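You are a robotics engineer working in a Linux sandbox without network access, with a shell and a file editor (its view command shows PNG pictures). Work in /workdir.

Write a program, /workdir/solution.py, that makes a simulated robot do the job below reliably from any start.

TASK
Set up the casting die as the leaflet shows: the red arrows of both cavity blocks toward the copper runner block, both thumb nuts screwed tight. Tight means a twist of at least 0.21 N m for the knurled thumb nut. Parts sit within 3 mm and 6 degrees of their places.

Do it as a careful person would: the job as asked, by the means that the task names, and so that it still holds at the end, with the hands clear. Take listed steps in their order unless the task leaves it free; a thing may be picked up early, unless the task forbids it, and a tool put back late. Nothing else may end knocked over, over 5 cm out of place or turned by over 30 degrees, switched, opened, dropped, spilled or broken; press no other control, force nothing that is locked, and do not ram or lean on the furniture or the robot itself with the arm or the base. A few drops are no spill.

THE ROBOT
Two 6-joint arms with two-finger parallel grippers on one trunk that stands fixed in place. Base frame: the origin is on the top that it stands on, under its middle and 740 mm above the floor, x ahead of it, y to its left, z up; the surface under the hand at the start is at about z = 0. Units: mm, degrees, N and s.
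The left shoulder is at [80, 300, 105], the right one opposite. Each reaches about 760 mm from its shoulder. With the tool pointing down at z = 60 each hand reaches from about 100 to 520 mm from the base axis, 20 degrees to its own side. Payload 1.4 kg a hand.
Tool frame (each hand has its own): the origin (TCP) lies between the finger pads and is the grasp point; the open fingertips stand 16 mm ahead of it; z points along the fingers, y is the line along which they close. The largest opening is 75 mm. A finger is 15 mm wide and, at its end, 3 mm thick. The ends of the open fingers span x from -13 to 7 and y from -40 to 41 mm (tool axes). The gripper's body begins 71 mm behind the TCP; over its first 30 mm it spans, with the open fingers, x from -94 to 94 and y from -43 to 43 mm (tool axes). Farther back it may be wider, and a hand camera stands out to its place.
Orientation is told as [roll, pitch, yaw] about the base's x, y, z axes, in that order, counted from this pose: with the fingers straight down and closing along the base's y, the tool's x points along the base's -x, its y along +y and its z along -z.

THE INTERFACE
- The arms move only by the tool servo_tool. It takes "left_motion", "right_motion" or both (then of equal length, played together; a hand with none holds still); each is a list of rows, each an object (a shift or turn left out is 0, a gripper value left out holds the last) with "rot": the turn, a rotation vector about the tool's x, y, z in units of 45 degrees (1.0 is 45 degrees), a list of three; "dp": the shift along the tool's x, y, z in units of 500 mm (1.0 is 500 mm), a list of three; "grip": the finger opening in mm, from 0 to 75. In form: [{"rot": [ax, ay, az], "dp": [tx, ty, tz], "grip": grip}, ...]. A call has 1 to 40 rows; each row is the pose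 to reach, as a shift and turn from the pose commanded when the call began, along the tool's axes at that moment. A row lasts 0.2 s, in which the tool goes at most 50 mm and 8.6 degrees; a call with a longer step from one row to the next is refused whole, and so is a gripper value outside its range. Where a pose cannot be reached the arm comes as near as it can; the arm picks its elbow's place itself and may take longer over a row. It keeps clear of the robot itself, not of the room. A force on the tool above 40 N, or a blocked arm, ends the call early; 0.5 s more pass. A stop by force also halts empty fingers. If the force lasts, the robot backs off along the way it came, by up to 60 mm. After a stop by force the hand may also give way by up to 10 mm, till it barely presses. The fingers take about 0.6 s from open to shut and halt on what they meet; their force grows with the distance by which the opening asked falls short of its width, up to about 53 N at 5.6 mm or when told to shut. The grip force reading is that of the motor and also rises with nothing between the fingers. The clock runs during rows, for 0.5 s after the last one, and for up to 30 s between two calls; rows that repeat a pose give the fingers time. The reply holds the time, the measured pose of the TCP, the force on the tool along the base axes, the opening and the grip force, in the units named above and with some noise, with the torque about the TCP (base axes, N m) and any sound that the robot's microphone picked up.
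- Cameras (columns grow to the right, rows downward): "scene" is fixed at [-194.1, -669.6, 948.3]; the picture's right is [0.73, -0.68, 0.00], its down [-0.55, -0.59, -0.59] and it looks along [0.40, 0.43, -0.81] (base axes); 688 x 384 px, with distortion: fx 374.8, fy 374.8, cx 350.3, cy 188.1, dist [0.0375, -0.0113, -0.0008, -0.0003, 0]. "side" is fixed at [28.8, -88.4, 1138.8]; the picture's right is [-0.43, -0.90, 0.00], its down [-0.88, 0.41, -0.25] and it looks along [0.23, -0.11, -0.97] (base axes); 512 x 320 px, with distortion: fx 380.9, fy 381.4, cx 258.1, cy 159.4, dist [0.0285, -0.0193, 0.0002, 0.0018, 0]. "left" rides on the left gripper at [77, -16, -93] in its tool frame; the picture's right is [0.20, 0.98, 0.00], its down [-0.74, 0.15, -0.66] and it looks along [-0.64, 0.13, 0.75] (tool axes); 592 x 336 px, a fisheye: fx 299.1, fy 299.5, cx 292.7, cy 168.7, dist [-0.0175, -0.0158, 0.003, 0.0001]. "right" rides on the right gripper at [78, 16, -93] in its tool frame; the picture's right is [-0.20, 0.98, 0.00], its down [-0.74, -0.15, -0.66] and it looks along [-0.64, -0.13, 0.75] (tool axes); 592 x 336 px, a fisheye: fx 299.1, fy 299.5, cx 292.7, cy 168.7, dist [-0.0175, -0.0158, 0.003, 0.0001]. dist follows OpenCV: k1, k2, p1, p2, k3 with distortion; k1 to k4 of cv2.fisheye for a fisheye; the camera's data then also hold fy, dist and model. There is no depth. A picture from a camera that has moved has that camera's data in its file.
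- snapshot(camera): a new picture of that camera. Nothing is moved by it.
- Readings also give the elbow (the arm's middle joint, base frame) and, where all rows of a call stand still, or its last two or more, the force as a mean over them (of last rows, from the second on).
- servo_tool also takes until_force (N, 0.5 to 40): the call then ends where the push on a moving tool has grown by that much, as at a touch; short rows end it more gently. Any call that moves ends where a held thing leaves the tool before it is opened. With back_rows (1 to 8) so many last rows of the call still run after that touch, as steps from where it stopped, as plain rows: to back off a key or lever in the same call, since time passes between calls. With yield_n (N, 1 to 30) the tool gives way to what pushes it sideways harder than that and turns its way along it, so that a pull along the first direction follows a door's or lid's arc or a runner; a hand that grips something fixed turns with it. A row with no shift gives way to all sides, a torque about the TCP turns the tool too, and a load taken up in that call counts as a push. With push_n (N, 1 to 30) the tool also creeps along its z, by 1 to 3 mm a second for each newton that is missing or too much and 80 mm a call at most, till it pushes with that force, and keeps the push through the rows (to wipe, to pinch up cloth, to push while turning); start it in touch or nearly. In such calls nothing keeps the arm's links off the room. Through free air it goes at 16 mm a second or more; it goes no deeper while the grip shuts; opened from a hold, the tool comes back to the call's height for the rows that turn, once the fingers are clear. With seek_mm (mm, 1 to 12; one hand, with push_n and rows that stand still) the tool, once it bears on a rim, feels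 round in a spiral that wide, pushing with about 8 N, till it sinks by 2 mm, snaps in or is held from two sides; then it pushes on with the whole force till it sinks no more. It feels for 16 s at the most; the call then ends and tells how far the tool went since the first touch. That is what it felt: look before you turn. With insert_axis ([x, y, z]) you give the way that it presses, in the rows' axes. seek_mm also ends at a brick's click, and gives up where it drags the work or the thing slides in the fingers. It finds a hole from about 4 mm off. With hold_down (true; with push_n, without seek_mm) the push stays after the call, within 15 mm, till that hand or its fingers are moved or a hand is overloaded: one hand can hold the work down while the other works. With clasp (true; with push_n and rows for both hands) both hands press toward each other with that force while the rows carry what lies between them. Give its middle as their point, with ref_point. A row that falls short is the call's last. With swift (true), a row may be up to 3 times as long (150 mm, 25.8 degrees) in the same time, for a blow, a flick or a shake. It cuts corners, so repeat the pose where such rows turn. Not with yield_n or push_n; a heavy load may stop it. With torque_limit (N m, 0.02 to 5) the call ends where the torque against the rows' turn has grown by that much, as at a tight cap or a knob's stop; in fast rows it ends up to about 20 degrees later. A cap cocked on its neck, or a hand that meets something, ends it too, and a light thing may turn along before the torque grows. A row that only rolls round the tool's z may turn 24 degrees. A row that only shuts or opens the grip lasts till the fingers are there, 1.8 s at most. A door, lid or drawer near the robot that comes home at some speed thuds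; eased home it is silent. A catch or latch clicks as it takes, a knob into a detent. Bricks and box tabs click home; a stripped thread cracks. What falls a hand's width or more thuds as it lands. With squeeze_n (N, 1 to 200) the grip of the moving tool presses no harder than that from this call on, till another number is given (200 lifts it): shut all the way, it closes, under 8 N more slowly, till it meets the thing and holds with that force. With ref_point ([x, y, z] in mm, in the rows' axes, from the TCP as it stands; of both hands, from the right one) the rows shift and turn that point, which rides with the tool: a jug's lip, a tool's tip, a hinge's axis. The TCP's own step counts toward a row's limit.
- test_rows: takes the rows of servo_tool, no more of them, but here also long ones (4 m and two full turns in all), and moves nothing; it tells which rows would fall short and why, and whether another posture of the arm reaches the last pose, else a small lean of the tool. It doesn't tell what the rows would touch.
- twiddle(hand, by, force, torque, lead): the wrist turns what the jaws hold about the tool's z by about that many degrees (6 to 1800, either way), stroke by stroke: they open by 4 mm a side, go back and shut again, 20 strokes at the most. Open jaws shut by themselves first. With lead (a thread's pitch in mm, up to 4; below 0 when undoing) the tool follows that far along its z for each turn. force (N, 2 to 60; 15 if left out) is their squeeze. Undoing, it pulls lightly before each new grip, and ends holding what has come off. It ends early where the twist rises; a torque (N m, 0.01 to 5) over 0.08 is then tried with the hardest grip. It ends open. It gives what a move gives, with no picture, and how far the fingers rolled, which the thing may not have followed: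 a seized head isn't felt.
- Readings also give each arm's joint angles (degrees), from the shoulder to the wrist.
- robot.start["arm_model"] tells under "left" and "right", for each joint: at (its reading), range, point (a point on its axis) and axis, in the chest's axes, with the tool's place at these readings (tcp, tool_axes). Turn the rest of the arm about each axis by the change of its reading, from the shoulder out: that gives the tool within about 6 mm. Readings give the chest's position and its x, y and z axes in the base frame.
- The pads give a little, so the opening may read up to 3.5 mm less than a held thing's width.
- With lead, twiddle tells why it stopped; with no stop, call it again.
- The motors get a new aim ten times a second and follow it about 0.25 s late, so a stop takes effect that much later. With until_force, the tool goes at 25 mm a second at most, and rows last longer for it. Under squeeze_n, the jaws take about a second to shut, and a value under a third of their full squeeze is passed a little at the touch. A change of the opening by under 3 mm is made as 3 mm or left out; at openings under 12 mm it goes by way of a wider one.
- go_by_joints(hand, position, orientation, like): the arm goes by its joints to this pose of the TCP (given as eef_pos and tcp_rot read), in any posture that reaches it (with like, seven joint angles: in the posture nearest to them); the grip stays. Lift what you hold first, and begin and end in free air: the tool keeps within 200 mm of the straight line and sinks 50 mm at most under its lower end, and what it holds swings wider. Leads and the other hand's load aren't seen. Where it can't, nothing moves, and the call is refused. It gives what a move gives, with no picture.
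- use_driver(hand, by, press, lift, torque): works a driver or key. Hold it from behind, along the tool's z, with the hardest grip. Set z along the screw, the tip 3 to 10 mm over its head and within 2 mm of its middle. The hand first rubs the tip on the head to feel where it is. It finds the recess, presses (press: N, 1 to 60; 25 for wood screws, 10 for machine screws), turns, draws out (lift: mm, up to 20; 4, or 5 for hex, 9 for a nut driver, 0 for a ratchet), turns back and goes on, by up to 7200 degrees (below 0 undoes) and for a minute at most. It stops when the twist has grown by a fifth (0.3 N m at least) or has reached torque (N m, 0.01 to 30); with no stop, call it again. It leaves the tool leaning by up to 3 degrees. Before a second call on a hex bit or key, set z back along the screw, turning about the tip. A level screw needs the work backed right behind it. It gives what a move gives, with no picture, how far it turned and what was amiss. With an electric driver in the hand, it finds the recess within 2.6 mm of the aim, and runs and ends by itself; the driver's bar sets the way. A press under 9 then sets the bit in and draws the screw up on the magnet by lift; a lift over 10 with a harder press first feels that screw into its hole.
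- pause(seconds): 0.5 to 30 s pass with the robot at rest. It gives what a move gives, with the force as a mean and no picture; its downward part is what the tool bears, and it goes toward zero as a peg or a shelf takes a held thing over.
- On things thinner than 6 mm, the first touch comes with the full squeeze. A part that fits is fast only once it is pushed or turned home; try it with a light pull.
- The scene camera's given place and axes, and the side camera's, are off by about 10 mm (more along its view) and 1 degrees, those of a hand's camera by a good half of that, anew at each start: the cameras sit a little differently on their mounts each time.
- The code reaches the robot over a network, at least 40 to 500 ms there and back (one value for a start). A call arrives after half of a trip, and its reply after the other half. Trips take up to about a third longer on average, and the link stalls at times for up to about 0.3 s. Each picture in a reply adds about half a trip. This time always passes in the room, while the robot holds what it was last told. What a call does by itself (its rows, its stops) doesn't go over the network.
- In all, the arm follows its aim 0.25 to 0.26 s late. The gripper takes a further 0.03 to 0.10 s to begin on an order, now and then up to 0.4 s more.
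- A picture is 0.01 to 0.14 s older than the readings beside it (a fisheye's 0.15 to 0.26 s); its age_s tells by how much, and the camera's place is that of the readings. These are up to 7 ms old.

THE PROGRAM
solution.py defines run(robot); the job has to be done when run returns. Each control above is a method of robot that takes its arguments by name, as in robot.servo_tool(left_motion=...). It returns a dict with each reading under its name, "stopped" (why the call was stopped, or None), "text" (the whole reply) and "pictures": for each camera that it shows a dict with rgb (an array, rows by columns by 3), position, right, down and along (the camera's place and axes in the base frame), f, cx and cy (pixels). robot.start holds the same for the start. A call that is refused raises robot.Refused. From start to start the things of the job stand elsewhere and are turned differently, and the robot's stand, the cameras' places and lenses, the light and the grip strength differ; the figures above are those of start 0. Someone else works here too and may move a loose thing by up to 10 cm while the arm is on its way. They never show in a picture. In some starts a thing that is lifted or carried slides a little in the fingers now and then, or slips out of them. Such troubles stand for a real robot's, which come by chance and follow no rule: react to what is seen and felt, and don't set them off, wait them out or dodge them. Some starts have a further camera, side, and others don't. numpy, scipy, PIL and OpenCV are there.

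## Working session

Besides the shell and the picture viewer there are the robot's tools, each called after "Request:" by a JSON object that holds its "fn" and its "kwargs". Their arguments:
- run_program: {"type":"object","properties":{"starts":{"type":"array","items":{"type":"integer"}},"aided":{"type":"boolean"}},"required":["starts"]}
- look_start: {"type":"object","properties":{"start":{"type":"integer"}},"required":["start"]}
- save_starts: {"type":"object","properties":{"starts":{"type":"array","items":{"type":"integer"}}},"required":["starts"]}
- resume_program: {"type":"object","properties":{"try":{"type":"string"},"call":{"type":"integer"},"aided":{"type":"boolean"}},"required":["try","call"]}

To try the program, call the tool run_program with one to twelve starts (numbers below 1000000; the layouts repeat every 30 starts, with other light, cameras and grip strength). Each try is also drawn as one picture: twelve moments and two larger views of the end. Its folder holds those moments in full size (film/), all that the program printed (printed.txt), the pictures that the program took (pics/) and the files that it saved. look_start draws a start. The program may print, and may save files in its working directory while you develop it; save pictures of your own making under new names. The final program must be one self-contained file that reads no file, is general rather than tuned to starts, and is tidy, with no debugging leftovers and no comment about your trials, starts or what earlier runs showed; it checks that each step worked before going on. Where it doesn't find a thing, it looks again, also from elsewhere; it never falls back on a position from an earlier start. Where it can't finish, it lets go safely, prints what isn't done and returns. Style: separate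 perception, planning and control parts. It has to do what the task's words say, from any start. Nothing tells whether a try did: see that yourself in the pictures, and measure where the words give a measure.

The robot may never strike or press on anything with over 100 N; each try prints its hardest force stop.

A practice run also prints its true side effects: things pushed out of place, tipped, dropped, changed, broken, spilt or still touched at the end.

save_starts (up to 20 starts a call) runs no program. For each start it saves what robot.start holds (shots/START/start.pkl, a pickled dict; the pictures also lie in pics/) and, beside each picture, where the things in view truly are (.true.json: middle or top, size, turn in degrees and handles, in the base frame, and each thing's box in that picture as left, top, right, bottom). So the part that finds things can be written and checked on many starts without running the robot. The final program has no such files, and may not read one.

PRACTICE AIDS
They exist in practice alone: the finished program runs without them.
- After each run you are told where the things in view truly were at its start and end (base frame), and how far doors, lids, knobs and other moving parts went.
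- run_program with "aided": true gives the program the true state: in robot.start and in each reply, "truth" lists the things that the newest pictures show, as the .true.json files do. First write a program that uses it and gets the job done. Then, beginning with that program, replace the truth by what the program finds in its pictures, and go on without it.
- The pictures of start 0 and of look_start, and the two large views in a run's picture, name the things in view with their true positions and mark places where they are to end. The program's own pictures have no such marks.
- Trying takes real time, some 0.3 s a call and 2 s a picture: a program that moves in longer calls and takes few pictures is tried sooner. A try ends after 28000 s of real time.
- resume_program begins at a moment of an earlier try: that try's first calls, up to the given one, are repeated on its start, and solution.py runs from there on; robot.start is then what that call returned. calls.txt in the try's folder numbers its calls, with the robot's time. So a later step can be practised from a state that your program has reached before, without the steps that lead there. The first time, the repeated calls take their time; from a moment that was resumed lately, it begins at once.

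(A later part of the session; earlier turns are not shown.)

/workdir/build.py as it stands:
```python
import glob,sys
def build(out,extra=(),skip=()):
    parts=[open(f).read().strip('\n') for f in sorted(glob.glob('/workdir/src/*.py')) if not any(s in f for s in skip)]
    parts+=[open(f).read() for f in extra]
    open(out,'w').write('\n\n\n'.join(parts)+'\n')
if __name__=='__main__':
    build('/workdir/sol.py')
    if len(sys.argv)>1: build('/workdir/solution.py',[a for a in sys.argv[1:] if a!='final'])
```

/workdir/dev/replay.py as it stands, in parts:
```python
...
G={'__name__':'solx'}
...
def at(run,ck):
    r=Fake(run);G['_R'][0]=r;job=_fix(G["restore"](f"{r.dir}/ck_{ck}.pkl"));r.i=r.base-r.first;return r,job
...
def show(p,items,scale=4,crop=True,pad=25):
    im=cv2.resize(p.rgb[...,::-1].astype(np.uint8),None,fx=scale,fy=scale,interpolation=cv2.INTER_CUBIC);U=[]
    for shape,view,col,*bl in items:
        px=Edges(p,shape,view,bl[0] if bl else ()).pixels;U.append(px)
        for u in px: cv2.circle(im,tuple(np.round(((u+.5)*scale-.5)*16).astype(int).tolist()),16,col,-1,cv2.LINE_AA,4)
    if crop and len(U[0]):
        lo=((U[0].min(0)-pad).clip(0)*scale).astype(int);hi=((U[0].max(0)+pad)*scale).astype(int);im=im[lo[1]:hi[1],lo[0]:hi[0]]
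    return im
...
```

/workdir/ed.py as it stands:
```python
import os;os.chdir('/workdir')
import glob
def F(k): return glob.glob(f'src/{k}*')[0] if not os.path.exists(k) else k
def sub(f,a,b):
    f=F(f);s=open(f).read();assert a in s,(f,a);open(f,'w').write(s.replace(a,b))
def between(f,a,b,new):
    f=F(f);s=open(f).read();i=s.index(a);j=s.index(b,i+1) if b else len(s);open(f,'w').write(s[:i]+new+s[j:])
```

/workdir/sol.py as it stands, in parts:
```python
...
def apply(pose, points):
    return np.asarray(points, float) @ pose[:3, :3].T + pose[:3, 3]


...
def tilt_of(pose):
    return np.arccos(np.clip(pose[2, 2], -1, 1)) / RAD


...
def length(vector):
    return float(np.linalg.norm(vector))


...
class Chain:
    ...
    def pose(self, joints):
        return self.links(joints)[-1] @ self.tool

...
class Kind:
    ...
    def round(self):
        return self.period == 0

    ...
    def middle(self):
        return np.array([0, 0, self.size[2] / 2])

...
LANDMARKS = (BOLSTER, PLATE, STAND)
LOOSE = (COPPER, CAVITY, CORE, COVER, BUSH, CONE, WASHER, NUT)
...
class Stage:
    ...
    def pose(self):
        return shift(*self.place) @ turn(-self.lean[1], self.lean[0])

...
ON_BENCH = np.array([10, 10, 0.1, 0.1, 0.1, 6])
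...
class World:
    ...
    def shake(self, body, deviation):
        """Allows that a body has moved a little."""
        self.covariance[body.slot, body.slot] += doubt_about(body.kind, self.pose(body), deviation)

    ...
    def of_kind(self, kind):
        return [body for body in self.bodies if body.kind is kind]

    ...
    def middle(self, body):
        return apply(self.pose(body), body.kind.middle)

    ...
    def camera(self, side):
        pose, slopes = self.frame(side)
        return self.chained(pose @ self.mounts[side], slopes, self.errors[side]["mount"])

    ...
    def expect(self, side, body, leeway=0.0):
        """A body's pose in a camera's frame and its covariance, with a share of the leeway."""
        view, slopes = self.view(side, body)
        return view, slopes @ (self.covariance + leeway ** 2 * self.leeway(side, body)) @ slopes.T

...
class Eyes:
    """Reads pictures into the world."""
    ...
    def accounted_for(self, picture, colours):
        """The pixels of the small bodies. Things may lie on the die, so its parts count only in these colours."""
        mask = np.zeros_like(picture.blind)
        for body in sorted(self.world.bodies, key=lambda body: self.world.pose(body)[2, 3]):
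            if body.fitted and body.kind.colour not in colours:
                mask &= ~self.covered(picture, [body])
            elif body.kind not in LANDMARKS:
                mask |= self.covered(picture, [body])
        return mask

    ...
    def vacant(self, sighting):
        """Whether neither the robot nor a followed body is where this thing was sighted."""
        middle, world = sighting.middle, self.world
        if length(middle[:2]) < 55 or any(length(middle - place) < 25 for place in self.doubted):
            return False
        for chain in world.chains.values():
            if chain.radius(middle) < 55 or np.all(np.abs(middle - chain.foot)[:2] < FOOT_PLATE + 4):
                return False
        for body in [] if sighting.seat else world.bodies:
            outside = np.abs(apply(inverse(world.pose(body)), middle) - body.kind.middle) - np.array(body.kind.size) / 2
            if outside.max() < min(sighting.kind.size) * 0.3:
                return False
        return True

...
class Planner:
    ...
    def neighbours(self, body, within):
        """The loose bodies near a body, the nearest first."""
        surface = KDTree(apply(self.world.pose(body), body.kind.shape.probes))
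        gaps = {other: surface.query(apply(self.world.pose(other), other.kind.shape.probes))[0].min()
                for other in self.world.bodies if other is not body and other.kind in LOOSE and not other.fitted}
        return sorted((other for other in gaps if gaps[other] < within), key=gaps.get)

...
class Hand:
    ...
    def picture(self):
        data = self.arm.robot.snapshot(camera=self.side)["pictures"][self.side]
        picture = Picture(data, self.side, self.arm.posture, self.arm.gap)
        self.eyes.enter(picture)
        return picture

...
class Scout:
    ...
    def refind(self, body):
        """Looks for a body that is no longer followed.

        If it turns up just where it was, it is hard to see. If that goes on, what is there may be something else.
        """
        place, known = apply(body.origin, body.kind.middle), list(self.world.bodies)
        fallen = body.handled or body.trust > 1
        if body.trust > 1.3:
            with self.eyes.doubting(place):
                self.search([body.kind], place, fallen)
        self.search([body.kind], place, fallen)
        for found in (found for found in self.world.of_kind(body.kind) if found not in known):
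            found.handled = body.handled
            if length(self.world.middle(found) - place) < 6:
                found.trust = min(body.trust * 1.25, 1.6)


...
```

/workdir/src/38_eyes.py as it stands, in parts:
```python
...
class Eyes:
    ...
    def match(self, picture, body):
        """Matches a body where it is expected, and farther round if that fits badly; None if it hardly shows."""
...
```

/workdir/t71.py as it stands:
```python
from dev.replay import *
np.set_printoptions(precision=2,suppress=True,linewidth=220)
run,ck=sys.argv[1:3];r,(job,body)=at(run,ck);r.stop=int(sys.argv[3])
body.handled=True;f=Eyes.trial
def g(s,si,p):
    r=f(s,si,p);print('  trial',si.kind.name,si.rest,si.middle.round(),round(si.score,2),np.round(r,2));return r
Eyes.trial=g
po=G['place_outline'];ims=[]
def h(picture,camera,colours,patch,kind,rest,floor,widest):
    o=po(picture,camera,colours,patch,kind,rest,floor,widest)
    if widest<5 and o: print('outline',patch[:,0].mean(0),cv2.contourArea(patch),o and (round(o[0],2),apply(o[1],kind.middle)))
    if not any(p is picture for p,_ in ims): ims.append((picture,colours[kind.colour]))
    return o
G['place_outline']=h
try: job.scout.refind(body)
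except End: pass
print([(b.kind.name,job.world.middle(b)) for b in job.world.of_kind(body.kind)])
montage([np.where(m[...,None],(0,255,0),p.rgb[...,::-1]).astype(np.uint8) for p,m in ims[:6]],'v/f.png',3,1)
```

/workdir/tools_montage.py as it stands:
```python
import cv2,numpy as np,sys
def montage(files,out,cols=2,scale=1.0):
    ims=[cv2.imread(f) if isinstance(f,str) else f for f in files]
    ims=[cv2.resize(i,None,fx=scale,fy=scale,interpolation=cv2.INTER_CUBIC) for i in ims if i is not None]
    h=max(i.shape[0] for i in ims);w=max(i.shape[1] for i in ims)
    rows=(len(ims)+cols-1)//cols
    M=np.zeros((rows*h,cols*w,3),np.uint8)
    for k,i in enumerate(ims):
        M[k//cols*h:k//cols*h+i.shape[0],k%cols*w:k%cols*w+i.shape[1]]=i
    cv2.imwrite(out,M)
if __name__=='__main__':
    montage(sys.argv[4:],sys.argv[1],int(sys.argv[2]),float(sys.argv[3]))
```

```bash
cd /workdir && cat src/34_world.py
```

```text
# ======================================================================================
# Perception: the filter
# ======================================================================================

SIDES = ("left", "right")
FRICTION_LAG = np.array([0.35, 0.95, 1.0, 0.6, 0.65, 0.6])

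# What keeps an arm's true pose from its readings: (mean, standard deviation) of six numbers each.
ARM_ERRORS = {
    "offset": (0, [1.7, 0.7, 0.7, 2.8, 2, 2.8]),
    "base": ([0, 0, -1, 0, -0.9, 0], [2, 2, 3, 0.4, 0.5, 0.7]),
    "mount": (0, [3.5, 3.5, 8, 0.4, 0.4, 0.4]),
    "backlash": ([-0.13, -0.02, 0, -0.03, -0.16, -0.25], [0.04, 0.02, 0.02, 0.04, 0.05, 0.08]),
    "sag": ([0, 0.8, 0.5, 4, 4, 4], [0.01, 0.5, 0.5, 2, 2, 2]),
    "play": (0, [0.06, 0.03, 0.03, 0.07, 0.09, 0.13]),
}
MODEL_DOUBT = np.diag(np.square([0.15, 0.15, 0.2, 0.2, 0.2, 0.1]))
ON_BENCH = np.array([10, 10, 0.1, 0.1, 0.1, 6])
ASLANT = np.array([10, 10, 6, 10, 10, 6])
LEANING = np.array([15, 15, 12, 25, 25, 25])
CAUGHT = np.array([3, 3, 3, 6, 6, 3])
SLID = np.array([4.0, 0.4, 4.0, 1.5, 10.0, 1.5])
IN_STAND = np.array([0.7, 0.7, 0.3, 1.2, 1.2, 0.1])
IN_SEAT = np.array([0.5, 0.5, 0.25, 0.3, 0.3, 0.5])
SEATED = np.array([2, 2, 1.5, 3, 3, 8])    # how far off its seat a part may be seen


def opposite(side):
    return SIDES[side == "left"]


def doubt_about(kind, pose, deviation, axes=None):
    """The covariance of a pose that may shift along and turn about given axes through the thing's middle."""
    frame = np.eye(4) if axes is None else axes.copy()
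    frame[:3, 3] = apply(pose, kind.middle)
    spread = adjoint(inverse(pose) @ frame) * deviation
    return spread @ spread.T


class Body:
    """A thing whose pose is followed. It rests on the bench (no parent), on a body or in a hand (a side)."""

    def __init__(self, kind, slot):
        self.kind, self.slot = kind, slot
        self.parent, self.origin = None, np.eye(4)
        self.fitted = False
        self.handled = False     # once it has been, it may have toppled
        self.arrow_votes = 0
        self.trust = 1.0         # grows when it was missed in vain at a place; then less support will do


class World:
    """A Kalman filter over the errors of both arms and the poses of all bodies."""

    def __init__(self, chains, mounts):
        self.chains, self.mounts = chains, mounts
        self.mean, self.covariance = np.zeros(0), np.zeros((0, 0))
        self.errors = {side: {name: self.allot(*prior) for name, prior in ARM_ERRORS.items()} for side in SIDES}
        self.trunk = trunk_shape([chain.foot for chain in chains.values()])
        self.postures = {}
        self.bodies, self.steps = [], leaflet()
        self.fingers = {side: Body(None, self.allot(0, 0.3)) for side in SIDES}
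        for side, fingers in self.fingers.items():
            fingers.parent = side

    def allot(self, mean, deviation):
        slot = slice(len(self.mean), len(self.mean) + 6)
        self.mean, self.covariance = np.pad(self.mean, (0, 6)), np.pad(self.covariance, (0, 6))
        self.reset(slot, mean, np.diag(np.ones(6) * np.square(deviation)))
        return slot

    def reset(self, slot, mean, covariance):
        self.mean[slot] = mean
        self.covariance[slot] = self.covariance[:, slot] = 0
        self.covariance[slot, slot] = covariance

    def add(self, kind, pose, parent=None, deviation=ON_BENCH):
        body = Body(kind, self.allot(0, 1))
        self.bodies.append(body)
        self.put(body, pose, parent, deviation)
        return body

    def put(self, body, pose, parent=None, deviation=ON_BENCH, axes=None):
        """Starts a body afresh at a pose in the base frame; `deviation` is along the base's axes or `axes`."""
        body.parent, body.origin = parent, inverse(self.frame(parent)[0]) @ pose
        self.reset(body.slot, 0, doubt_about(body.kind, pose, deviation, axes))

    @contextlib.contextmanager
    def supposing(self):
        """What is learnt in here is forgotten afterwards."""
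        kept = self.mean.copy(), self.covariance.copy(), dict(self.postures), list(self.bodies)
        yield
        self.mean, self.covariance, self.postures, self.bodies = kept

    def shake(self, body, deviation):
        """Allows that a body has moved a little."""
        self.covariance[body.slot, body.slot] += doubt_about(body.kind, self.pose(body), deviation)

    def flip(self, body):
        """Turns a body's frame half round about its z."""
        change = np.eye(len(self.mean))
        change[body.slot, body.slot] = adjoint(turn(z=180))
        body.origin = body.origin @ turn(z=180)
        self.mean, self.covariance = change @ self.mean, change @ self.covariance @ change.T

    def of_kind(self, kind):
        return [body for body in self.bodies if body.kind is kind]

    def missing(self, kinds):
        return [kind for kind in kinds if len(self.of_kind(kind)) < kind.count]

    @property
    def die(self):
        return next(iter(self.of_kind(BOLSTER)), None)

    @property
    def free_seats(self):
        """The seats that are to be filled next."""
        steps = ([seat for seat in seats if not seat.body] for seats in self.steps if self.die)
        return next(filter(None, steps), [])

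    def goal_of(self, seat):
        return self.pose(self.die) @ seat.pose

    def fit(self, body, seat, height=0.0):
        """From now on the body counts as a piece of the die."""
        self.put(body, self.goal_of(seat) @ shift(z=height), self.die, IN_SEAT)
        seat.body, body.fitted = body, True

    def sits_in(self, body, seat):
        offsets = [to_twist(inverse(self.goal_of(seat)) @ self.pose(body) @ spin) for spin in body.kind.spins]
        return np.any(np.all(np.abs(offsets) < SEATED, axis=1))

    def lose(self, body):
        """Stops following a body; its origin keeps where it was last."""
        self.put(body, self.pose(body))
        self.bodies.remove(body)

    def set_posture(self, side, joints, lag):
        """Tells where an arm is now. The play in its joints is partly kept over a short move."""
        if side in self.postures:
            kept = np.exp(-np.abs(joints - self.postures[side][0]) / 1.5)
            slot, scale = self.errors[side]["play"], np.ones(len(self.mean))
            scale[slot] = kept
            self.mean *= scale
            self.covariance *= np.outer(scale, scale)
            self.covariance[slot, slot] += np.diag((1 - kept ** 2) * np.square(ARM_ERRORS["play"][1]))
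        self.postures[side] = (np.array(joints), np.clip(lag / FRICTION_LAG, -1, 1))

    def true_forward(self, side, joints, lag=0.0):
        """The tool's true pose at these readings, and the twists of the joints."""
        return self.tool_at(side, joints, lag)[:2]

    def solve(self, side, target, seed=None, margin=3.0):
        """The readings at which the tool truly is at `target`, or None."""
        chain = self.chains[side]
        if seed is None:
            seed = chain.solve(target, margin=-12) if chain.radius(target[:3, 3]) < 720 else None
        return None if seed is None else chain.solve(target, seed, partial(self.true_forward, side), margin)

    def tool_at(self, side, joints, lag):
        chain, errors = self.chains[side], {name: self.mean[slot] for name, slot in self.errors[side].items()}
        pose, twists = chain.forward(joints)
        x, y, _ = apply(pose, (-30, 0, -90))
        levers = -(twists[2] / RAD + twists[3] * y - twists[4] * x) / 1000
        pose, twists = chain.forward(joints + errors["offset"] + errors["backlash"] * lag + errors["sag"] * levers
                                     + errors["play"])
        base = shift(*chain.foot) @ from_twist(errors["base"]) @ shift(*-chain.foot)
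        return base @ pose, adjoint(base) @ twists, levers

    def frame(self, owner):
        """The pose of the bench, a hand or a body, and its twists for a change of each number in the filter."""
        slopes = np.zeros((6, len(self.mean)))
        if owner is None:
            return np.eye(4), slopes
        if owner in SIDES:
            (joints, lag), slots = self.postures[owner], self.errors[owner]
            pose, twists, levers = self.tool_at(owner, joints, lag)
            slopes[:, slots["offset"]] = slopes[:, slots["play"]] = twists
            slopes[:, slots["backlash"]], slopes[:, slots["sag"]] = twists * lag, twists * levers
            slopes[:, slots["base"]] = adjoint(shift(*self.chains[owner].foot))
            return pose, slopes
        pose, slopes = self.frame(owner.parent)
        return self.chained(pose @ owner.origin, slopes, owner.slot)

    def chained(self, pose, slopes, slot):
        moved = pose @ from_twist(self.mean[slot])
        pivot = pose.copy()
        pivot[:3, 3] = moved[:3, 3]
        slopes[:, slot] = adjoint(pivot)
        return moved, slopes

    def pose(self, owner):
        return self.frame(owner)[0]

    def middle(self, body):
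        return apply(self.pose(body), body.kind.middle)

    def bottom(self, body):
        return apply(self.pose(body), body.kind.shape.corners)[:, 2].min()

    def camera(self, side):
        pose, slopes = self.frame(side)
        return self.chained(pose @ self.mounts[side], slopes, self.errors[side]["mount"])

    def view(self, side, body):
        """A body's pose in a camera's frame, and its slopes in the body's own frame."""
        (camera, camera_slopes), (pose, slopes) = self.camera(side), self.frame(body)
        return inverse(camera) @ pose, adjoint(inverse(pose)) @ (slopes - camera_slopes)

    def leeway(self, side, body):
        """What may put a body well off where a camera expects it: it slid in the hand, or the joints played."""
        more = np.zeros_like(self.covariance)
        if body.parent == side and body.kind:
            more[body.slot, body.slot] = doubt_about(body.kind, self.pose(body), SLID, self.pose(side))
        else:
            slot = self.errors[side]["play"]
            more[slot, slot] = np.diag(np.square(ARM_ERRORS["play"][1])) * 49
        return more

    def expect(self, side, body, leeway=0.0):
        """A body's pose in a camera's frame and its covariance, with a share of the leeway."""
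        view, slopes = self.view(side, body)
        return view, slopes @ (self.covariance + leeway ** 2 * self.leeway(side, body)) @ slopes.T

    def expect_at(self, side, kind, pose, deviation):
        """Like `expect`, for a thing that is not followed yet."""
        camera, slopes = self.camera(side)
        slopes = adjoint(inverse(pose)) @ slopes
        return inverse(camera) @ pose, slopes @ self.covariance @ slopes.T + doubt_about(kind, pose, deviation)

    def make_room_for(self, side, body, match):
        """Allows as much of the leeway as a match needs; False if even all of it can't explain the match."""
        for share in (0, 0.3, 0.6, 1):
            view, covariance = self.expect(side, body, share)
            urge = match.pull + match.information @ to_twist(inverse(view) @ match.view)
            spread = match.information + match.information @ (covariance + MODEL_DOUBT) @ match.information
            if urge @ np.linalg.solve(spread + 1e-3 * np.eye(6), urge) < (16 if share < 1 else 30):
                self.covariance += share ** 2 * self.leeway(side, body)
                return True
        return False

    def absorb(self, side, body, match):
        """Takes a match in, as an iterated Kalman step, unless it is too surprising."""
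        if not self.make_room_for(side, body, match):
            return False
        before = self.mean.copy()
        for _ in range(3):
            view, slopes = self.view(side, body)
            shared = self.covariance @ slopes.T
            gain = shared @ np.linalg.inv(np.eye(6) + match.information @ slopes @ shared)
            misfit = to_twist(inverse(match.view) @ view) + slopes @ (before - self.mean)
            self.mean = before + gain @ (match.pull - match.information @ misfit)
        self.covariance -= gain @ match.information @ shared.T
        self.covariance = (self.covariance + self.covariance.T) / 2
        return True

    def loosen(self, factor):
        """Forgets some of what was learnt, so that new pictures count for more."""
        self.covariance *= factor
```

```bash
cd /workdir && export OMP_NUM_THREADS=1 && cp -r src src_051 && grep -n "JOSTLED" src/*.py | head && cat t89.py && python3 - <<'E'
from ed import *
sub('68','''        fallen = body.handled or body.trust > 1
''','''        fallen = body.handled or body.trust > 1
        for other in known:
            if other.kind in LOOSE and other.parent is None and length((self.world.middle(other) - place)[:2]) < 70:
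                self.world.shake(other, ON_BENCH * 0.7)
''')
sub('68','''"""Looks for a body that is no longer followed.
''','''"""Looks for a body that is no longer followed; it may have pushed its neighbours.
''')
E
python3 build.py && python3 t71.py 051_start211 r1061 1068 2>&1 | grep -v outline | tail -20 | cut -c1-200
```

```text
src/64_fitting.py:5:JOSTLED = np.array([0.3, 0.3, 0, 0, 0, 0.15])
src/64_fitting.py:51:        self.world.shake(self.die, JOSTLED)
src/70_job.py:54:            self.world.shake(self.world.die, 5 * JOSTLED)
from dev.replay import *
import re
np.set_printoptions(precision=1,suppress=True,linewidth=220)
def one(a):
    f,force=a
    d=os.path.dirname(f);n=int(f.split('ck_r')[-1][:-4]);run=os.path.basename(d)
    L=[l for l in open(d+'/trace.txt') if ' READ ' in l and int(l.split()[0])>n]
    if not L: return run,n,'no read'
    stop=int(L[0].split()[0])
    try: r,(job,body)=at(run,f'r{n}')
    except Exception as e: return run,n,'old'
    r.stop=stop;known=list(job.world.bodies)
    if force: body.handled=True
    try: job.scout.refind(body)
    except End: pass
    except AssertionError as e: return run,n,'diverged'
    W=job.world;new=[(W.middle(b),round(tilt_of(W.pose(b)))) for b in W.bodies if b not in known]
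    old=[(np.array([float(x) for x in p.split()]),int(t)) for p,t in re.findall(r"'\[([^\]]*)\]', (\d+)\)",L[0])]
    same=len(new)==len(old) and all(length(a[0]-b[0])<2.5 and abs(a[1]-b[1])<8 for a,b in zip(new,old))
    return (run,n,body.kind.name,'same') if same else (run,n,body.kind.name,'OLD',old,'NEW',new)
if __name__=='__main__':
    from multiprocessing import Pool
    fs=sorted(f for p in sys.argv[2:] for f in glob.glob(f'/workdir/runs/{p}*/ck_r*.pkl'));k=0
    for o in Pool(2).imap(one,[(f,sys.argv[1]=='f') for f in fs]):
        if o[-1]=='same': k+=1
        else: print(*o,flush=True)
    print(k,'same of',len(fs))
  trial slot core (0, 0) [ 354. -137.   10.] 0.26 [30.09  0.39]
  trial slot core (0, 0) [ 354. -137.   10.] 0.26 [30.09  0.39]
  trial slot core (0, 0) [ 354. -137.   10.] 0.37 [0. 0.]
  trial slot core (90, 0) [ 352. -141.   19.] 0.19 [0. 0.]
  trial slot core (90, 0) [ 352. -141.   19.] 0.13 [0. 0.]
  trial slot core (0, 0) [ 392. -147.   12.] 0.17 [0. 0.]
[('slot core', array([244.89, 355.82,   9.56]))]
```

```bash
cd /workdir && export OMP_NUM_THREADS=1 && cat > t97.py <<'E'
from dev.replay import *
np.set_printoptions(precision=1,suppress=True,linewidth=220)
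run,ck=sys.argv[1:3];r,(job,body)=at(run,ck);r.stop=int(sys.argv[3]);body.handled=True
W=job.world;K=G[sys.argv[4]]
print([(W.middle(b),b.parent,tilt_of(W.pose(b))) for b in W.of_kind(K)],apply(body.origin,body.kind.middle))
f=Eyes.match
def g(s,p,b):
    o=f(s,p,b)
    if b.kind is K: print(W.middle(b),np.sqrt(np.diag(W.expect(p.side,b)[1])),o and (round(o.support,2),round(o.seen,2),apply(W.camera(p.side)[0]@o.view,K.middle)))
    return o
Eyes.match=g
try: job.scout.refind(body)
except End: pass
E
python3 t97.py 051_start211 r1061 1068 BUSH | head -20; cat dev/replay.py | head -60
```

```text
[(array([ 372.4, -143.4,   11.9]), None, np.float64(0.050629811580019286))] [ 341.1 -129.9   42.4]
[ 372.4 -143.4   11.9] [7.  7.  0.2 0.1 0.1 7.3] (np.float64(0.31), 1.0, array([ 379.2, -144.5,   11.9]))
[ 372.4 -143.4   11.9] [7.  7.  0.2 0.1 0.1 7.3] (np.float64(0.3), 1.0, array([ 379.3, -143.4,   11.9]))
[ 372.4 -143.4   11.9] [7.  7.  0.2 0.1 0.1 7.3] None
import sys,os,glob,pickle,cv2,numpy as np
sys.path.insert(0,'/workdir')
from tools_montage import montage
G={'__name__':'solx'}
import types;M=types.ModuleType('solx');sys.modules['solx']=M;G=M.__dict__
exec(compile(open('/workdir/sol.py').read()+'\n'+open('/workdir/dev/rec.py').read(),'sol','exec'),G)
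from solx import *
Body.trust=1.0;Body.handled=False;Eyes.doubted=[]
class End(BaseException): pass
class Fake:
    class Refused(Exception): pass
    def __init__(s,run):
        s.dir=glob.glob(f'/workdir/runs/{run}*')[0];s.start,s.log=pickle.load(open(s.dir+'/log.pkl','rb'));s.i=0;s.stop=10**9
        s.first=int(open(s.dir+'/printed.txt').read().split('calls ')[-1].split()[0])-len(s.log)
    def __getattr__(s,name):
        def g(**kw):
            if name=='test_rows' and (s.i>=len(s.log) or s.log[s.i][0]!=name): return {'text':'every row is in reach'}
            while name!='test_rows' and s.i<len(s.log) and s.log[s.i][0]=='test_rows': s.i+=1
            if s.i>=min(s.stop-s.first,len(s.log)): raise End()
            n,k,o=s.log[s.i];s.i+=1;assert n==name,(s.i,n,name)
            o=dict(o);o['pictures']={k:{**p,'rgb':cv2.imdecode(p['rgb'],1)} for k,p in o['pictures'].items()};return o
        return g
def _fix(job):
    j=job[0] if isinstance(job,tuple) else job
    if hasattr(j,"steps"): j.world.steps=j.steps
    return job
def at(run,ck):
    r=Fake(run);G['_R'][0]=r;job=_fix(G["restore"](f"{r.dir}/ck_{ck}.pkl"));r.i=r.base-r.first;return r,job
def shots(run):
    """(world state before the look, picture, bodies) saved by dbg"""
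    d=glob.glob(f'/workdir/runs/{run}*')[0];return sorted(glob.glob(d+'/ck_look*.pkl'),key=lambda f:int(f.split('look')[-1][:-4]))
def shot(run,n):
    r=Fake(run);G['_R'][0]=r;W,side,posture,gap,bodies=G['restore'](f'{r.dir}/ck_look{n}.pkl')
    p=r.log[n-1-r.first][2]['pictures'][side];p=Picture({**p,'rgb':cv2.imdecode(p['rgb'],1)},side,posture,gap);E=Eyes(W);E.enter(p)
    return W,E,p,bodies
def show(p,items,scale=4,crop=True,pad=25):
    im=cv2.resize(p.rgb[...,::-1].astype(np.uint8),None,fx=scale,fy=scale,interpolation=cv2.INTER_CUBIC);U=[]
    for shape,view,col,*bl in items:
        px=Edges(p,shape,view,bl[0] if bl else ()).pixels;U.append(px)
        for u in px: cv2.circle(im,tuple(np.round(((u+.5)*scale-.5)*16).astype(int).tolist()),16,col,-1,cv2.LINE_AA,4)
    if crop and len(U[0]):
        lo=((U[0].min(0)-pad).clip(0)*scale).astype(int);hi=((U[0].max(0)+pad)*scale).astype(int);im=im[lo[1]:hi[1],lo[0]:hi[0]]
    return im
def rectify(p,view,z,xr,yr,s=10):
    g=np.stack(np.meshgrid(np.arange(-xr,xr,1/s)+.5/s,np.arange(yr,-yr,-1/s)-.5/s,[z]),-1)[:,:,0]
    im=p.sample(p.rgb,p.project(apply(view,g)),cv2.INTER_CUBIC).clip(0,255).astype(np.uint8)[...,::-1].copy()
    for x in range(-xr//5*5,xr,5):
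        for y in range(-yr//5*5,yr,5): cv2.circle(im,(int((x+xr)*s),int((yr-y)*s)),1+(x%10==0 and y%10==0)+(x==0 or y==0),(0,255,0),-1)
    return im
```

```bash
cd /workdir && export OMP_NUM_THREADS=1 && grep -n "shown" src/*.py | cut -c1-170 && cp src_051/68_scout.py src/68_scout.py && python3 - <<'E'
from ed import *
sub('38','''            elif body.kind not in LANDMARKS:
''','''            elif body.kind not in LANDMARKS and (body.fitted or picture.shown.get(body, True)):
''')
E
python3 build.py && python3 t71.py 051_start211 r1061 1068 2>&1 | grep -v outline | tail -20 | cut -c1-200
```

```text
src/30_picture.py:25:        self.shown = {}
src/38_eyes.py:96:        shown = {}
src/38_eyes.py:100:                shown[body] = (match.support * max(body.trust, trust) > body.kind.least_support
src/38_eyes.py:102:                if shown[body] and body.kind is CAVITY and body.parent is None and tilt_of(self.world.pose(body)) < 20:
src/38_eyes.py:104:        return shown
src/62_hand.py:33:        self.last.shown = self.eyes.follow(self.last, [*others, *bodies])
src/62_hand.py:34:        return self.last.shown
src/68_scout.py:96:            picture.shown = self.eyes.follow(picture, self.world.bodies if bodies is None else bodies)
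src/70_job.py:132:        verdicts = [picture.shown[body] for picture in pictures if body in picture.shown]
[('slot core', array([244.89, 355.82,   9.56]))]
```

```bash
cd /workdir && export OMP_NUM_THREADS=1 && cp src_051/38_eyes.py src/38_eyes.py && python3 build.py && python3 t93.py 051_start211 r1061 1068 2>&1 | cut -c1-160 | head -30; cat > t98.py <<'E'
from dev.replay import *
np.set_printoptions(precision=2,suppress=True,linewidth=220)
run,ck=sys.argv[1:3];r,(job,body)=at(run,ck);r.stop=int(sys.argv[3]);body.handled=True
f=Eyes.sight;ims=[]
def g(s,p,kinds,**k):
    o=f(s,p,kinds,**k)
    if list(k)==['fallen']:
        for x in o:
            if length(x.middle-(355,-138,8))<12: ims.append(cv2.resize(show(p,[(x.kind.shape,x.match.view,(0,0,255))],5),(480,480)));print(x.rest,x.match.support)
    return o
Eyes.sight=g
try: job.scout.refind(body)
except End: pass
montage(ims[:8],'v/f.png',4,1)
E
python3 t98.py 051_start211 r1061 1068
```

```text
[ 341.06 -129.88   42.4 ] [('thumb nut', array([195.64, 121.42,   7.06])), ('cavity block', array([289.52, -10.39,  26.14]))]
dict_keys(['fallen']) (0, 0) [693.21 -40.99   9.5 ] 0.11 0.26 True
dict_keys(['fallen']) (0, 90) [705.87 -42.24   7.7 ] 0.17 0.37 True
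dict_keys(['fallen']) (0, 90) [705.87 -42.24   7.7 ] 0.17 0.38 True
dict_keys(['fallen']) (90, 0) [ 383.08 -143.53   18.7 ] 0.11 0.24 False
dict_keys(['fallen']) (90, 0) [ 383.08 -143.53   18.7 ] 0.11 0.24 False
dict_keys(['fallen']) (0, 0) [ 355.25 -137.03    9.5 ] 0.24 0.32 False
dict_keys(['fallen']) (0, 90) [ 356.21 -138.43    7.7 ] 0.35 0.48 False
dict_keys(['fallen']) (0, 90) [ 356.21 -138.43    7.7 ] 0.41 0.56 False
dict_keys(['fallen']) (90, 0) [ 352.08 -141.27   18.7 ] 0.09 0.2 True
dict_keys(['fallen']) (90, 0) [ 352.08 -141.27   18.7 ] 0.1 0.22 True
dict_keys(['fallen']) (0, 0) [ 394.09 -142.76    9.5 ] 0.07 0.17 True
dict_keys(['fallen']) (90, 0) [ 380.97 -145.94   18.7 ] 0.1 0.24 False
dict_keys(['fallen']) (90, 0) [ 380.97 -145.94   18.7 ] 0.1 0.24 False
dict_keys(['fallen']) (0, 0) [ 353.98 -136.77    9.5 ] 0.26 0.37 True
dict_keys(['fallen']) (0, 90) [ 355.89 -136.51    7.7 ] 0.42 0.6 False
dict_keys(['fallen']) (0, 90) [ 355.89 -136.51    7.7 ] 0.37 0.53 False
dict_keys(['fallen']) (90, 0) [ 349.32 -129.14   18.7 ] 0.06 0.11 True
dict_keys(['fallen']) (90, 0) [ 349.32 -129.14   18.7 ] 0.06 0.12 True
dict_keys(['fallen', 'widest']) (0, 0) [693.21 -40.99   9.5 ] 0.11 0.26 True
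dict_keys(['fallen', 'widest']) (0, 90) [705.87 -42.24   7.7 ] 0.17 0.37 True
dict_keys(['fallen', 'widest']) (0, 90) [705.87 -42.24   7.7 ] 0.17 0.38 True
dict_keys(['fallen', 'widest']) (90, 0) [ 383.08 -143.53   18.7 ] 0.11 0.24 False
dict_keys(['fallen', 'widest']) (90, 0) [ 383.08 -143.53   18.7 ] 0.11 0.24 False
dict_keys(['fallen', 'widest']) (0, 0) [ 355.25 -137.03    9.5 ] 0.24 0.32 False
dict_keys(['fallen', 'widest']) (0, 90) [ 356.21 -138.43    7.7 ] 0.35 0.48 False
dict_keys(['fallen', 'widest']) (0, 90) [ 356.21 -138.43    7.7 ] 0.41 0.56 False
dict_keys(['fallen', 'widest']) (90, 0) [ 352.08 -141.27   18.7 ] 0.09 0.2 True
dict_keys(['fallen', 'widest']) (90, 0) [ 352.08 -141.27   18.7 ] 0.1 0.22 True
dict_keys(['fallen', 'widest']) (0, 0) [ 394.09 -142.76    9.5 ] 0.07 0.17 True
(0, 0) 0.3217852839884896
(0, 90) 0.4792976799957447
(0, 90) 0.5610197255476994
(90, 0) 0.1992322656926559
(90, 0) 0.2180905118835105
(0, 0) 0.37140568695340753
(0, 90) 0.5976686469791682
(0, 90) 0.5284889089980808
```

```bash
cd /workdir && export OMP_NUM_THREADS=1 && python3 - <<'E'
from ed import *
sub('38','''            if outside.max() < min(sighting.kind.size) * 0.3:
                return False
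''','''            may_have_moved = body.parent is None and body.kind in LOOSE and not sighting.picture.shown.get(body, True)
            if outside.max() < min(sighting.kind.size) * (-0.1 if may_have_moved else 0.3):
                return False
''')
E
python3 build.py && python3 t71.py 051_start211 r1061 1068 2>&1 | grep -v outline | tail -20 | cut -c1-200; (time python3 t89.py f 04 051) 2>&1 | tail -20 | cut -c1-250
```

```text
  trial slot core (0, 90) [ 356. -138.    8.] 0.41 [41.17  0.55]
  trial slot core (0, 90) [ 356. -137.    8.] 0.42 [35.09  0.55]
  trial slot core (0, 0) [ 354. -137.   10.] 0.26 [30.09  0.39]
  trial slot core (0, 90) [ 356. -138.    8.] 0.41 [41.17  0.55]
  trial slot core (0, 90) [ 356. -137.    8.] 0.42 [35.09  0.55]
  trial slot core (0, 0) [ 354. -137.   10.] 0.26 [30.09  0.39]
  trial slot core (0, 90) [ 356. -137.    8.] 0.48 [42.02  0.61]
  trial slot core (0, 90) [ 356. -138.    8.] 0.41 [42.48  0.56]
  trial slot core (0, 0) [ 354. -137.   10.] 0.37 [0. 0.]
  trial slot core (90, 0) [ 352. -141.   19.] 0.19 [0. 0.]
  trial slot core (90, 0) [ 352. -141.   19.] 0.13 [0. 0.]
  trial slot core (0, 90) [ 356. -137.   11.] 0.44 [44.81  0.63]
  trial slot core (0, 90) [ 356. -137.   11.] 0.38 [40.03  0.54]
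  trial slot core (90, 0) [ 355. -136.   13.] 0.31 [0. 0.]
  trial slot core (0, 0) [ 355. -137.   11.] 0.33 [23.    0.36]
  trial slot core (90, 0) [ 356. -137.   12.] 0.26 [0. 0.]
  trial slot core (90, 0) [ 356. -137.   12.] 0.2 [32.39  0.49]
  trial slot core (90, 0) [ 355. -136.   13.] 0.2 [17.31  0.34]
  trial slot core (0, 0) [ 392. -147.   12.] 0.17 [0. 0.]
[('slot core', array([244.95, 355.81,   9.56])), ('slot core', array([ 355.26, -137.77,    7.71]))]
  File "sol", line 2993, in visit
  File "sol", line 2912, in hampering
  File "sol", line 2378, in known_hampering
  File "sol", line 2376, in <genexpr>
ValueError: not enough values to unpack (expected 3, got 2)
"""

The above exception was the direct cause of the following exception:

Traceback (most recent call last):
  File "/workdir/t89.py", line 24, in <module>
    for o in Pool(2).imap(one,[(f,sys.argv[1]=='f') for f in fs]):
             ~~~~~~~~~~~~^^^^^^^^^^^^^^^^^^^^^^^^^^^^^^^^^^^^^^^^
ValueError: not enough values to unpack (expected 3, got 2)

real	0m39.474s
user	1m14.705s
sys	0m1.012s
```

```bash
cd /workdir && export OMP_NUM_THREADS=1 && for p in 042 043 044 045 046 047 048 049 051; do echo -n "$p:$(ls runs/${p}*/ck_r*.pkl 2>/dev/null | wc -l) "; done; echo; (time timeout 560 python3 t89.py f 047 048 049 051) 2>&1 | tail -20 | cut -c1-250
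```

```text
042:0 043:17 044:0 045:15 046:0 047:15 048:49 049:66 051:42 
047_start131 812 cover block OLD [] NEW [(array([269.4, -14.8,  41.1]), 1)]
048_start151 1024 guide pillar OLD [] NEW [(array([ 205.8, -286.3,    5. ]), 90)]
048_start151 952 guide pillar OLD [(array([ 207.9, -283.7,    0.6]), 89)] NEW [(array([ 208.5, -284.5,    5. ]), 90)]
048_start153 2277 thick washer OLD [(array([301.7, -74.8,  66. ]), 0)] NEW [(array([298.7, -77.6,  66. ]), 0)]
048_start155 2075 thumb nut OLD [(array([280. , -18.2,   6.9]), 0)] NEW [(array([281.8, -16.9,   7. ]), 180)]
048_start155 2083 thumb nut OLD [(array([280.9, -17.2,   7. ]), 0)] NEW [(array([281.6, -16.7,   7. ]), 180)]
048_start163 1855 thick washer OLD [] NEW [(array([269.1, 208.5,  65.9]), 0)]
049_start188 1658 old
049_start205 825 slot core OLD [(array([247. , 111.2,   9.5]), 180)] NEW [(array([247.6, 110.4,   9.5]), 0)]
049_start205 8478 slot core OLD [(array([273.3,  24.7,   7.7]), 90)] NEW []
049_start205 8505 slot core OLD [(array([273.5,  33.4,   9.5]), 180)] NEW []
049_start205 8554 slot core OLD [(array([274.6,  26.8,   7.7]), 90)] NEW []
051_start211 1061 slot core OLD [] NEW [(array([ 355.3, -137.8,    7.7]), 90)]
159 same of 172

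real	6m33.323s
user	12m27.170s
sys	0m2.935s
```

```bash
cd /workdir && python3 build.py final && python3 lint.py | grep -v foreign; wc -l solution.py; grep -c "pickle\|_wrap\|open(" solution.py; rm -rf src_052; cp -r src src_052
```

```text
undefined set()
unused {'run'}
attrs never read set()
long 0 lines 3223
3223 solution.py
0
```

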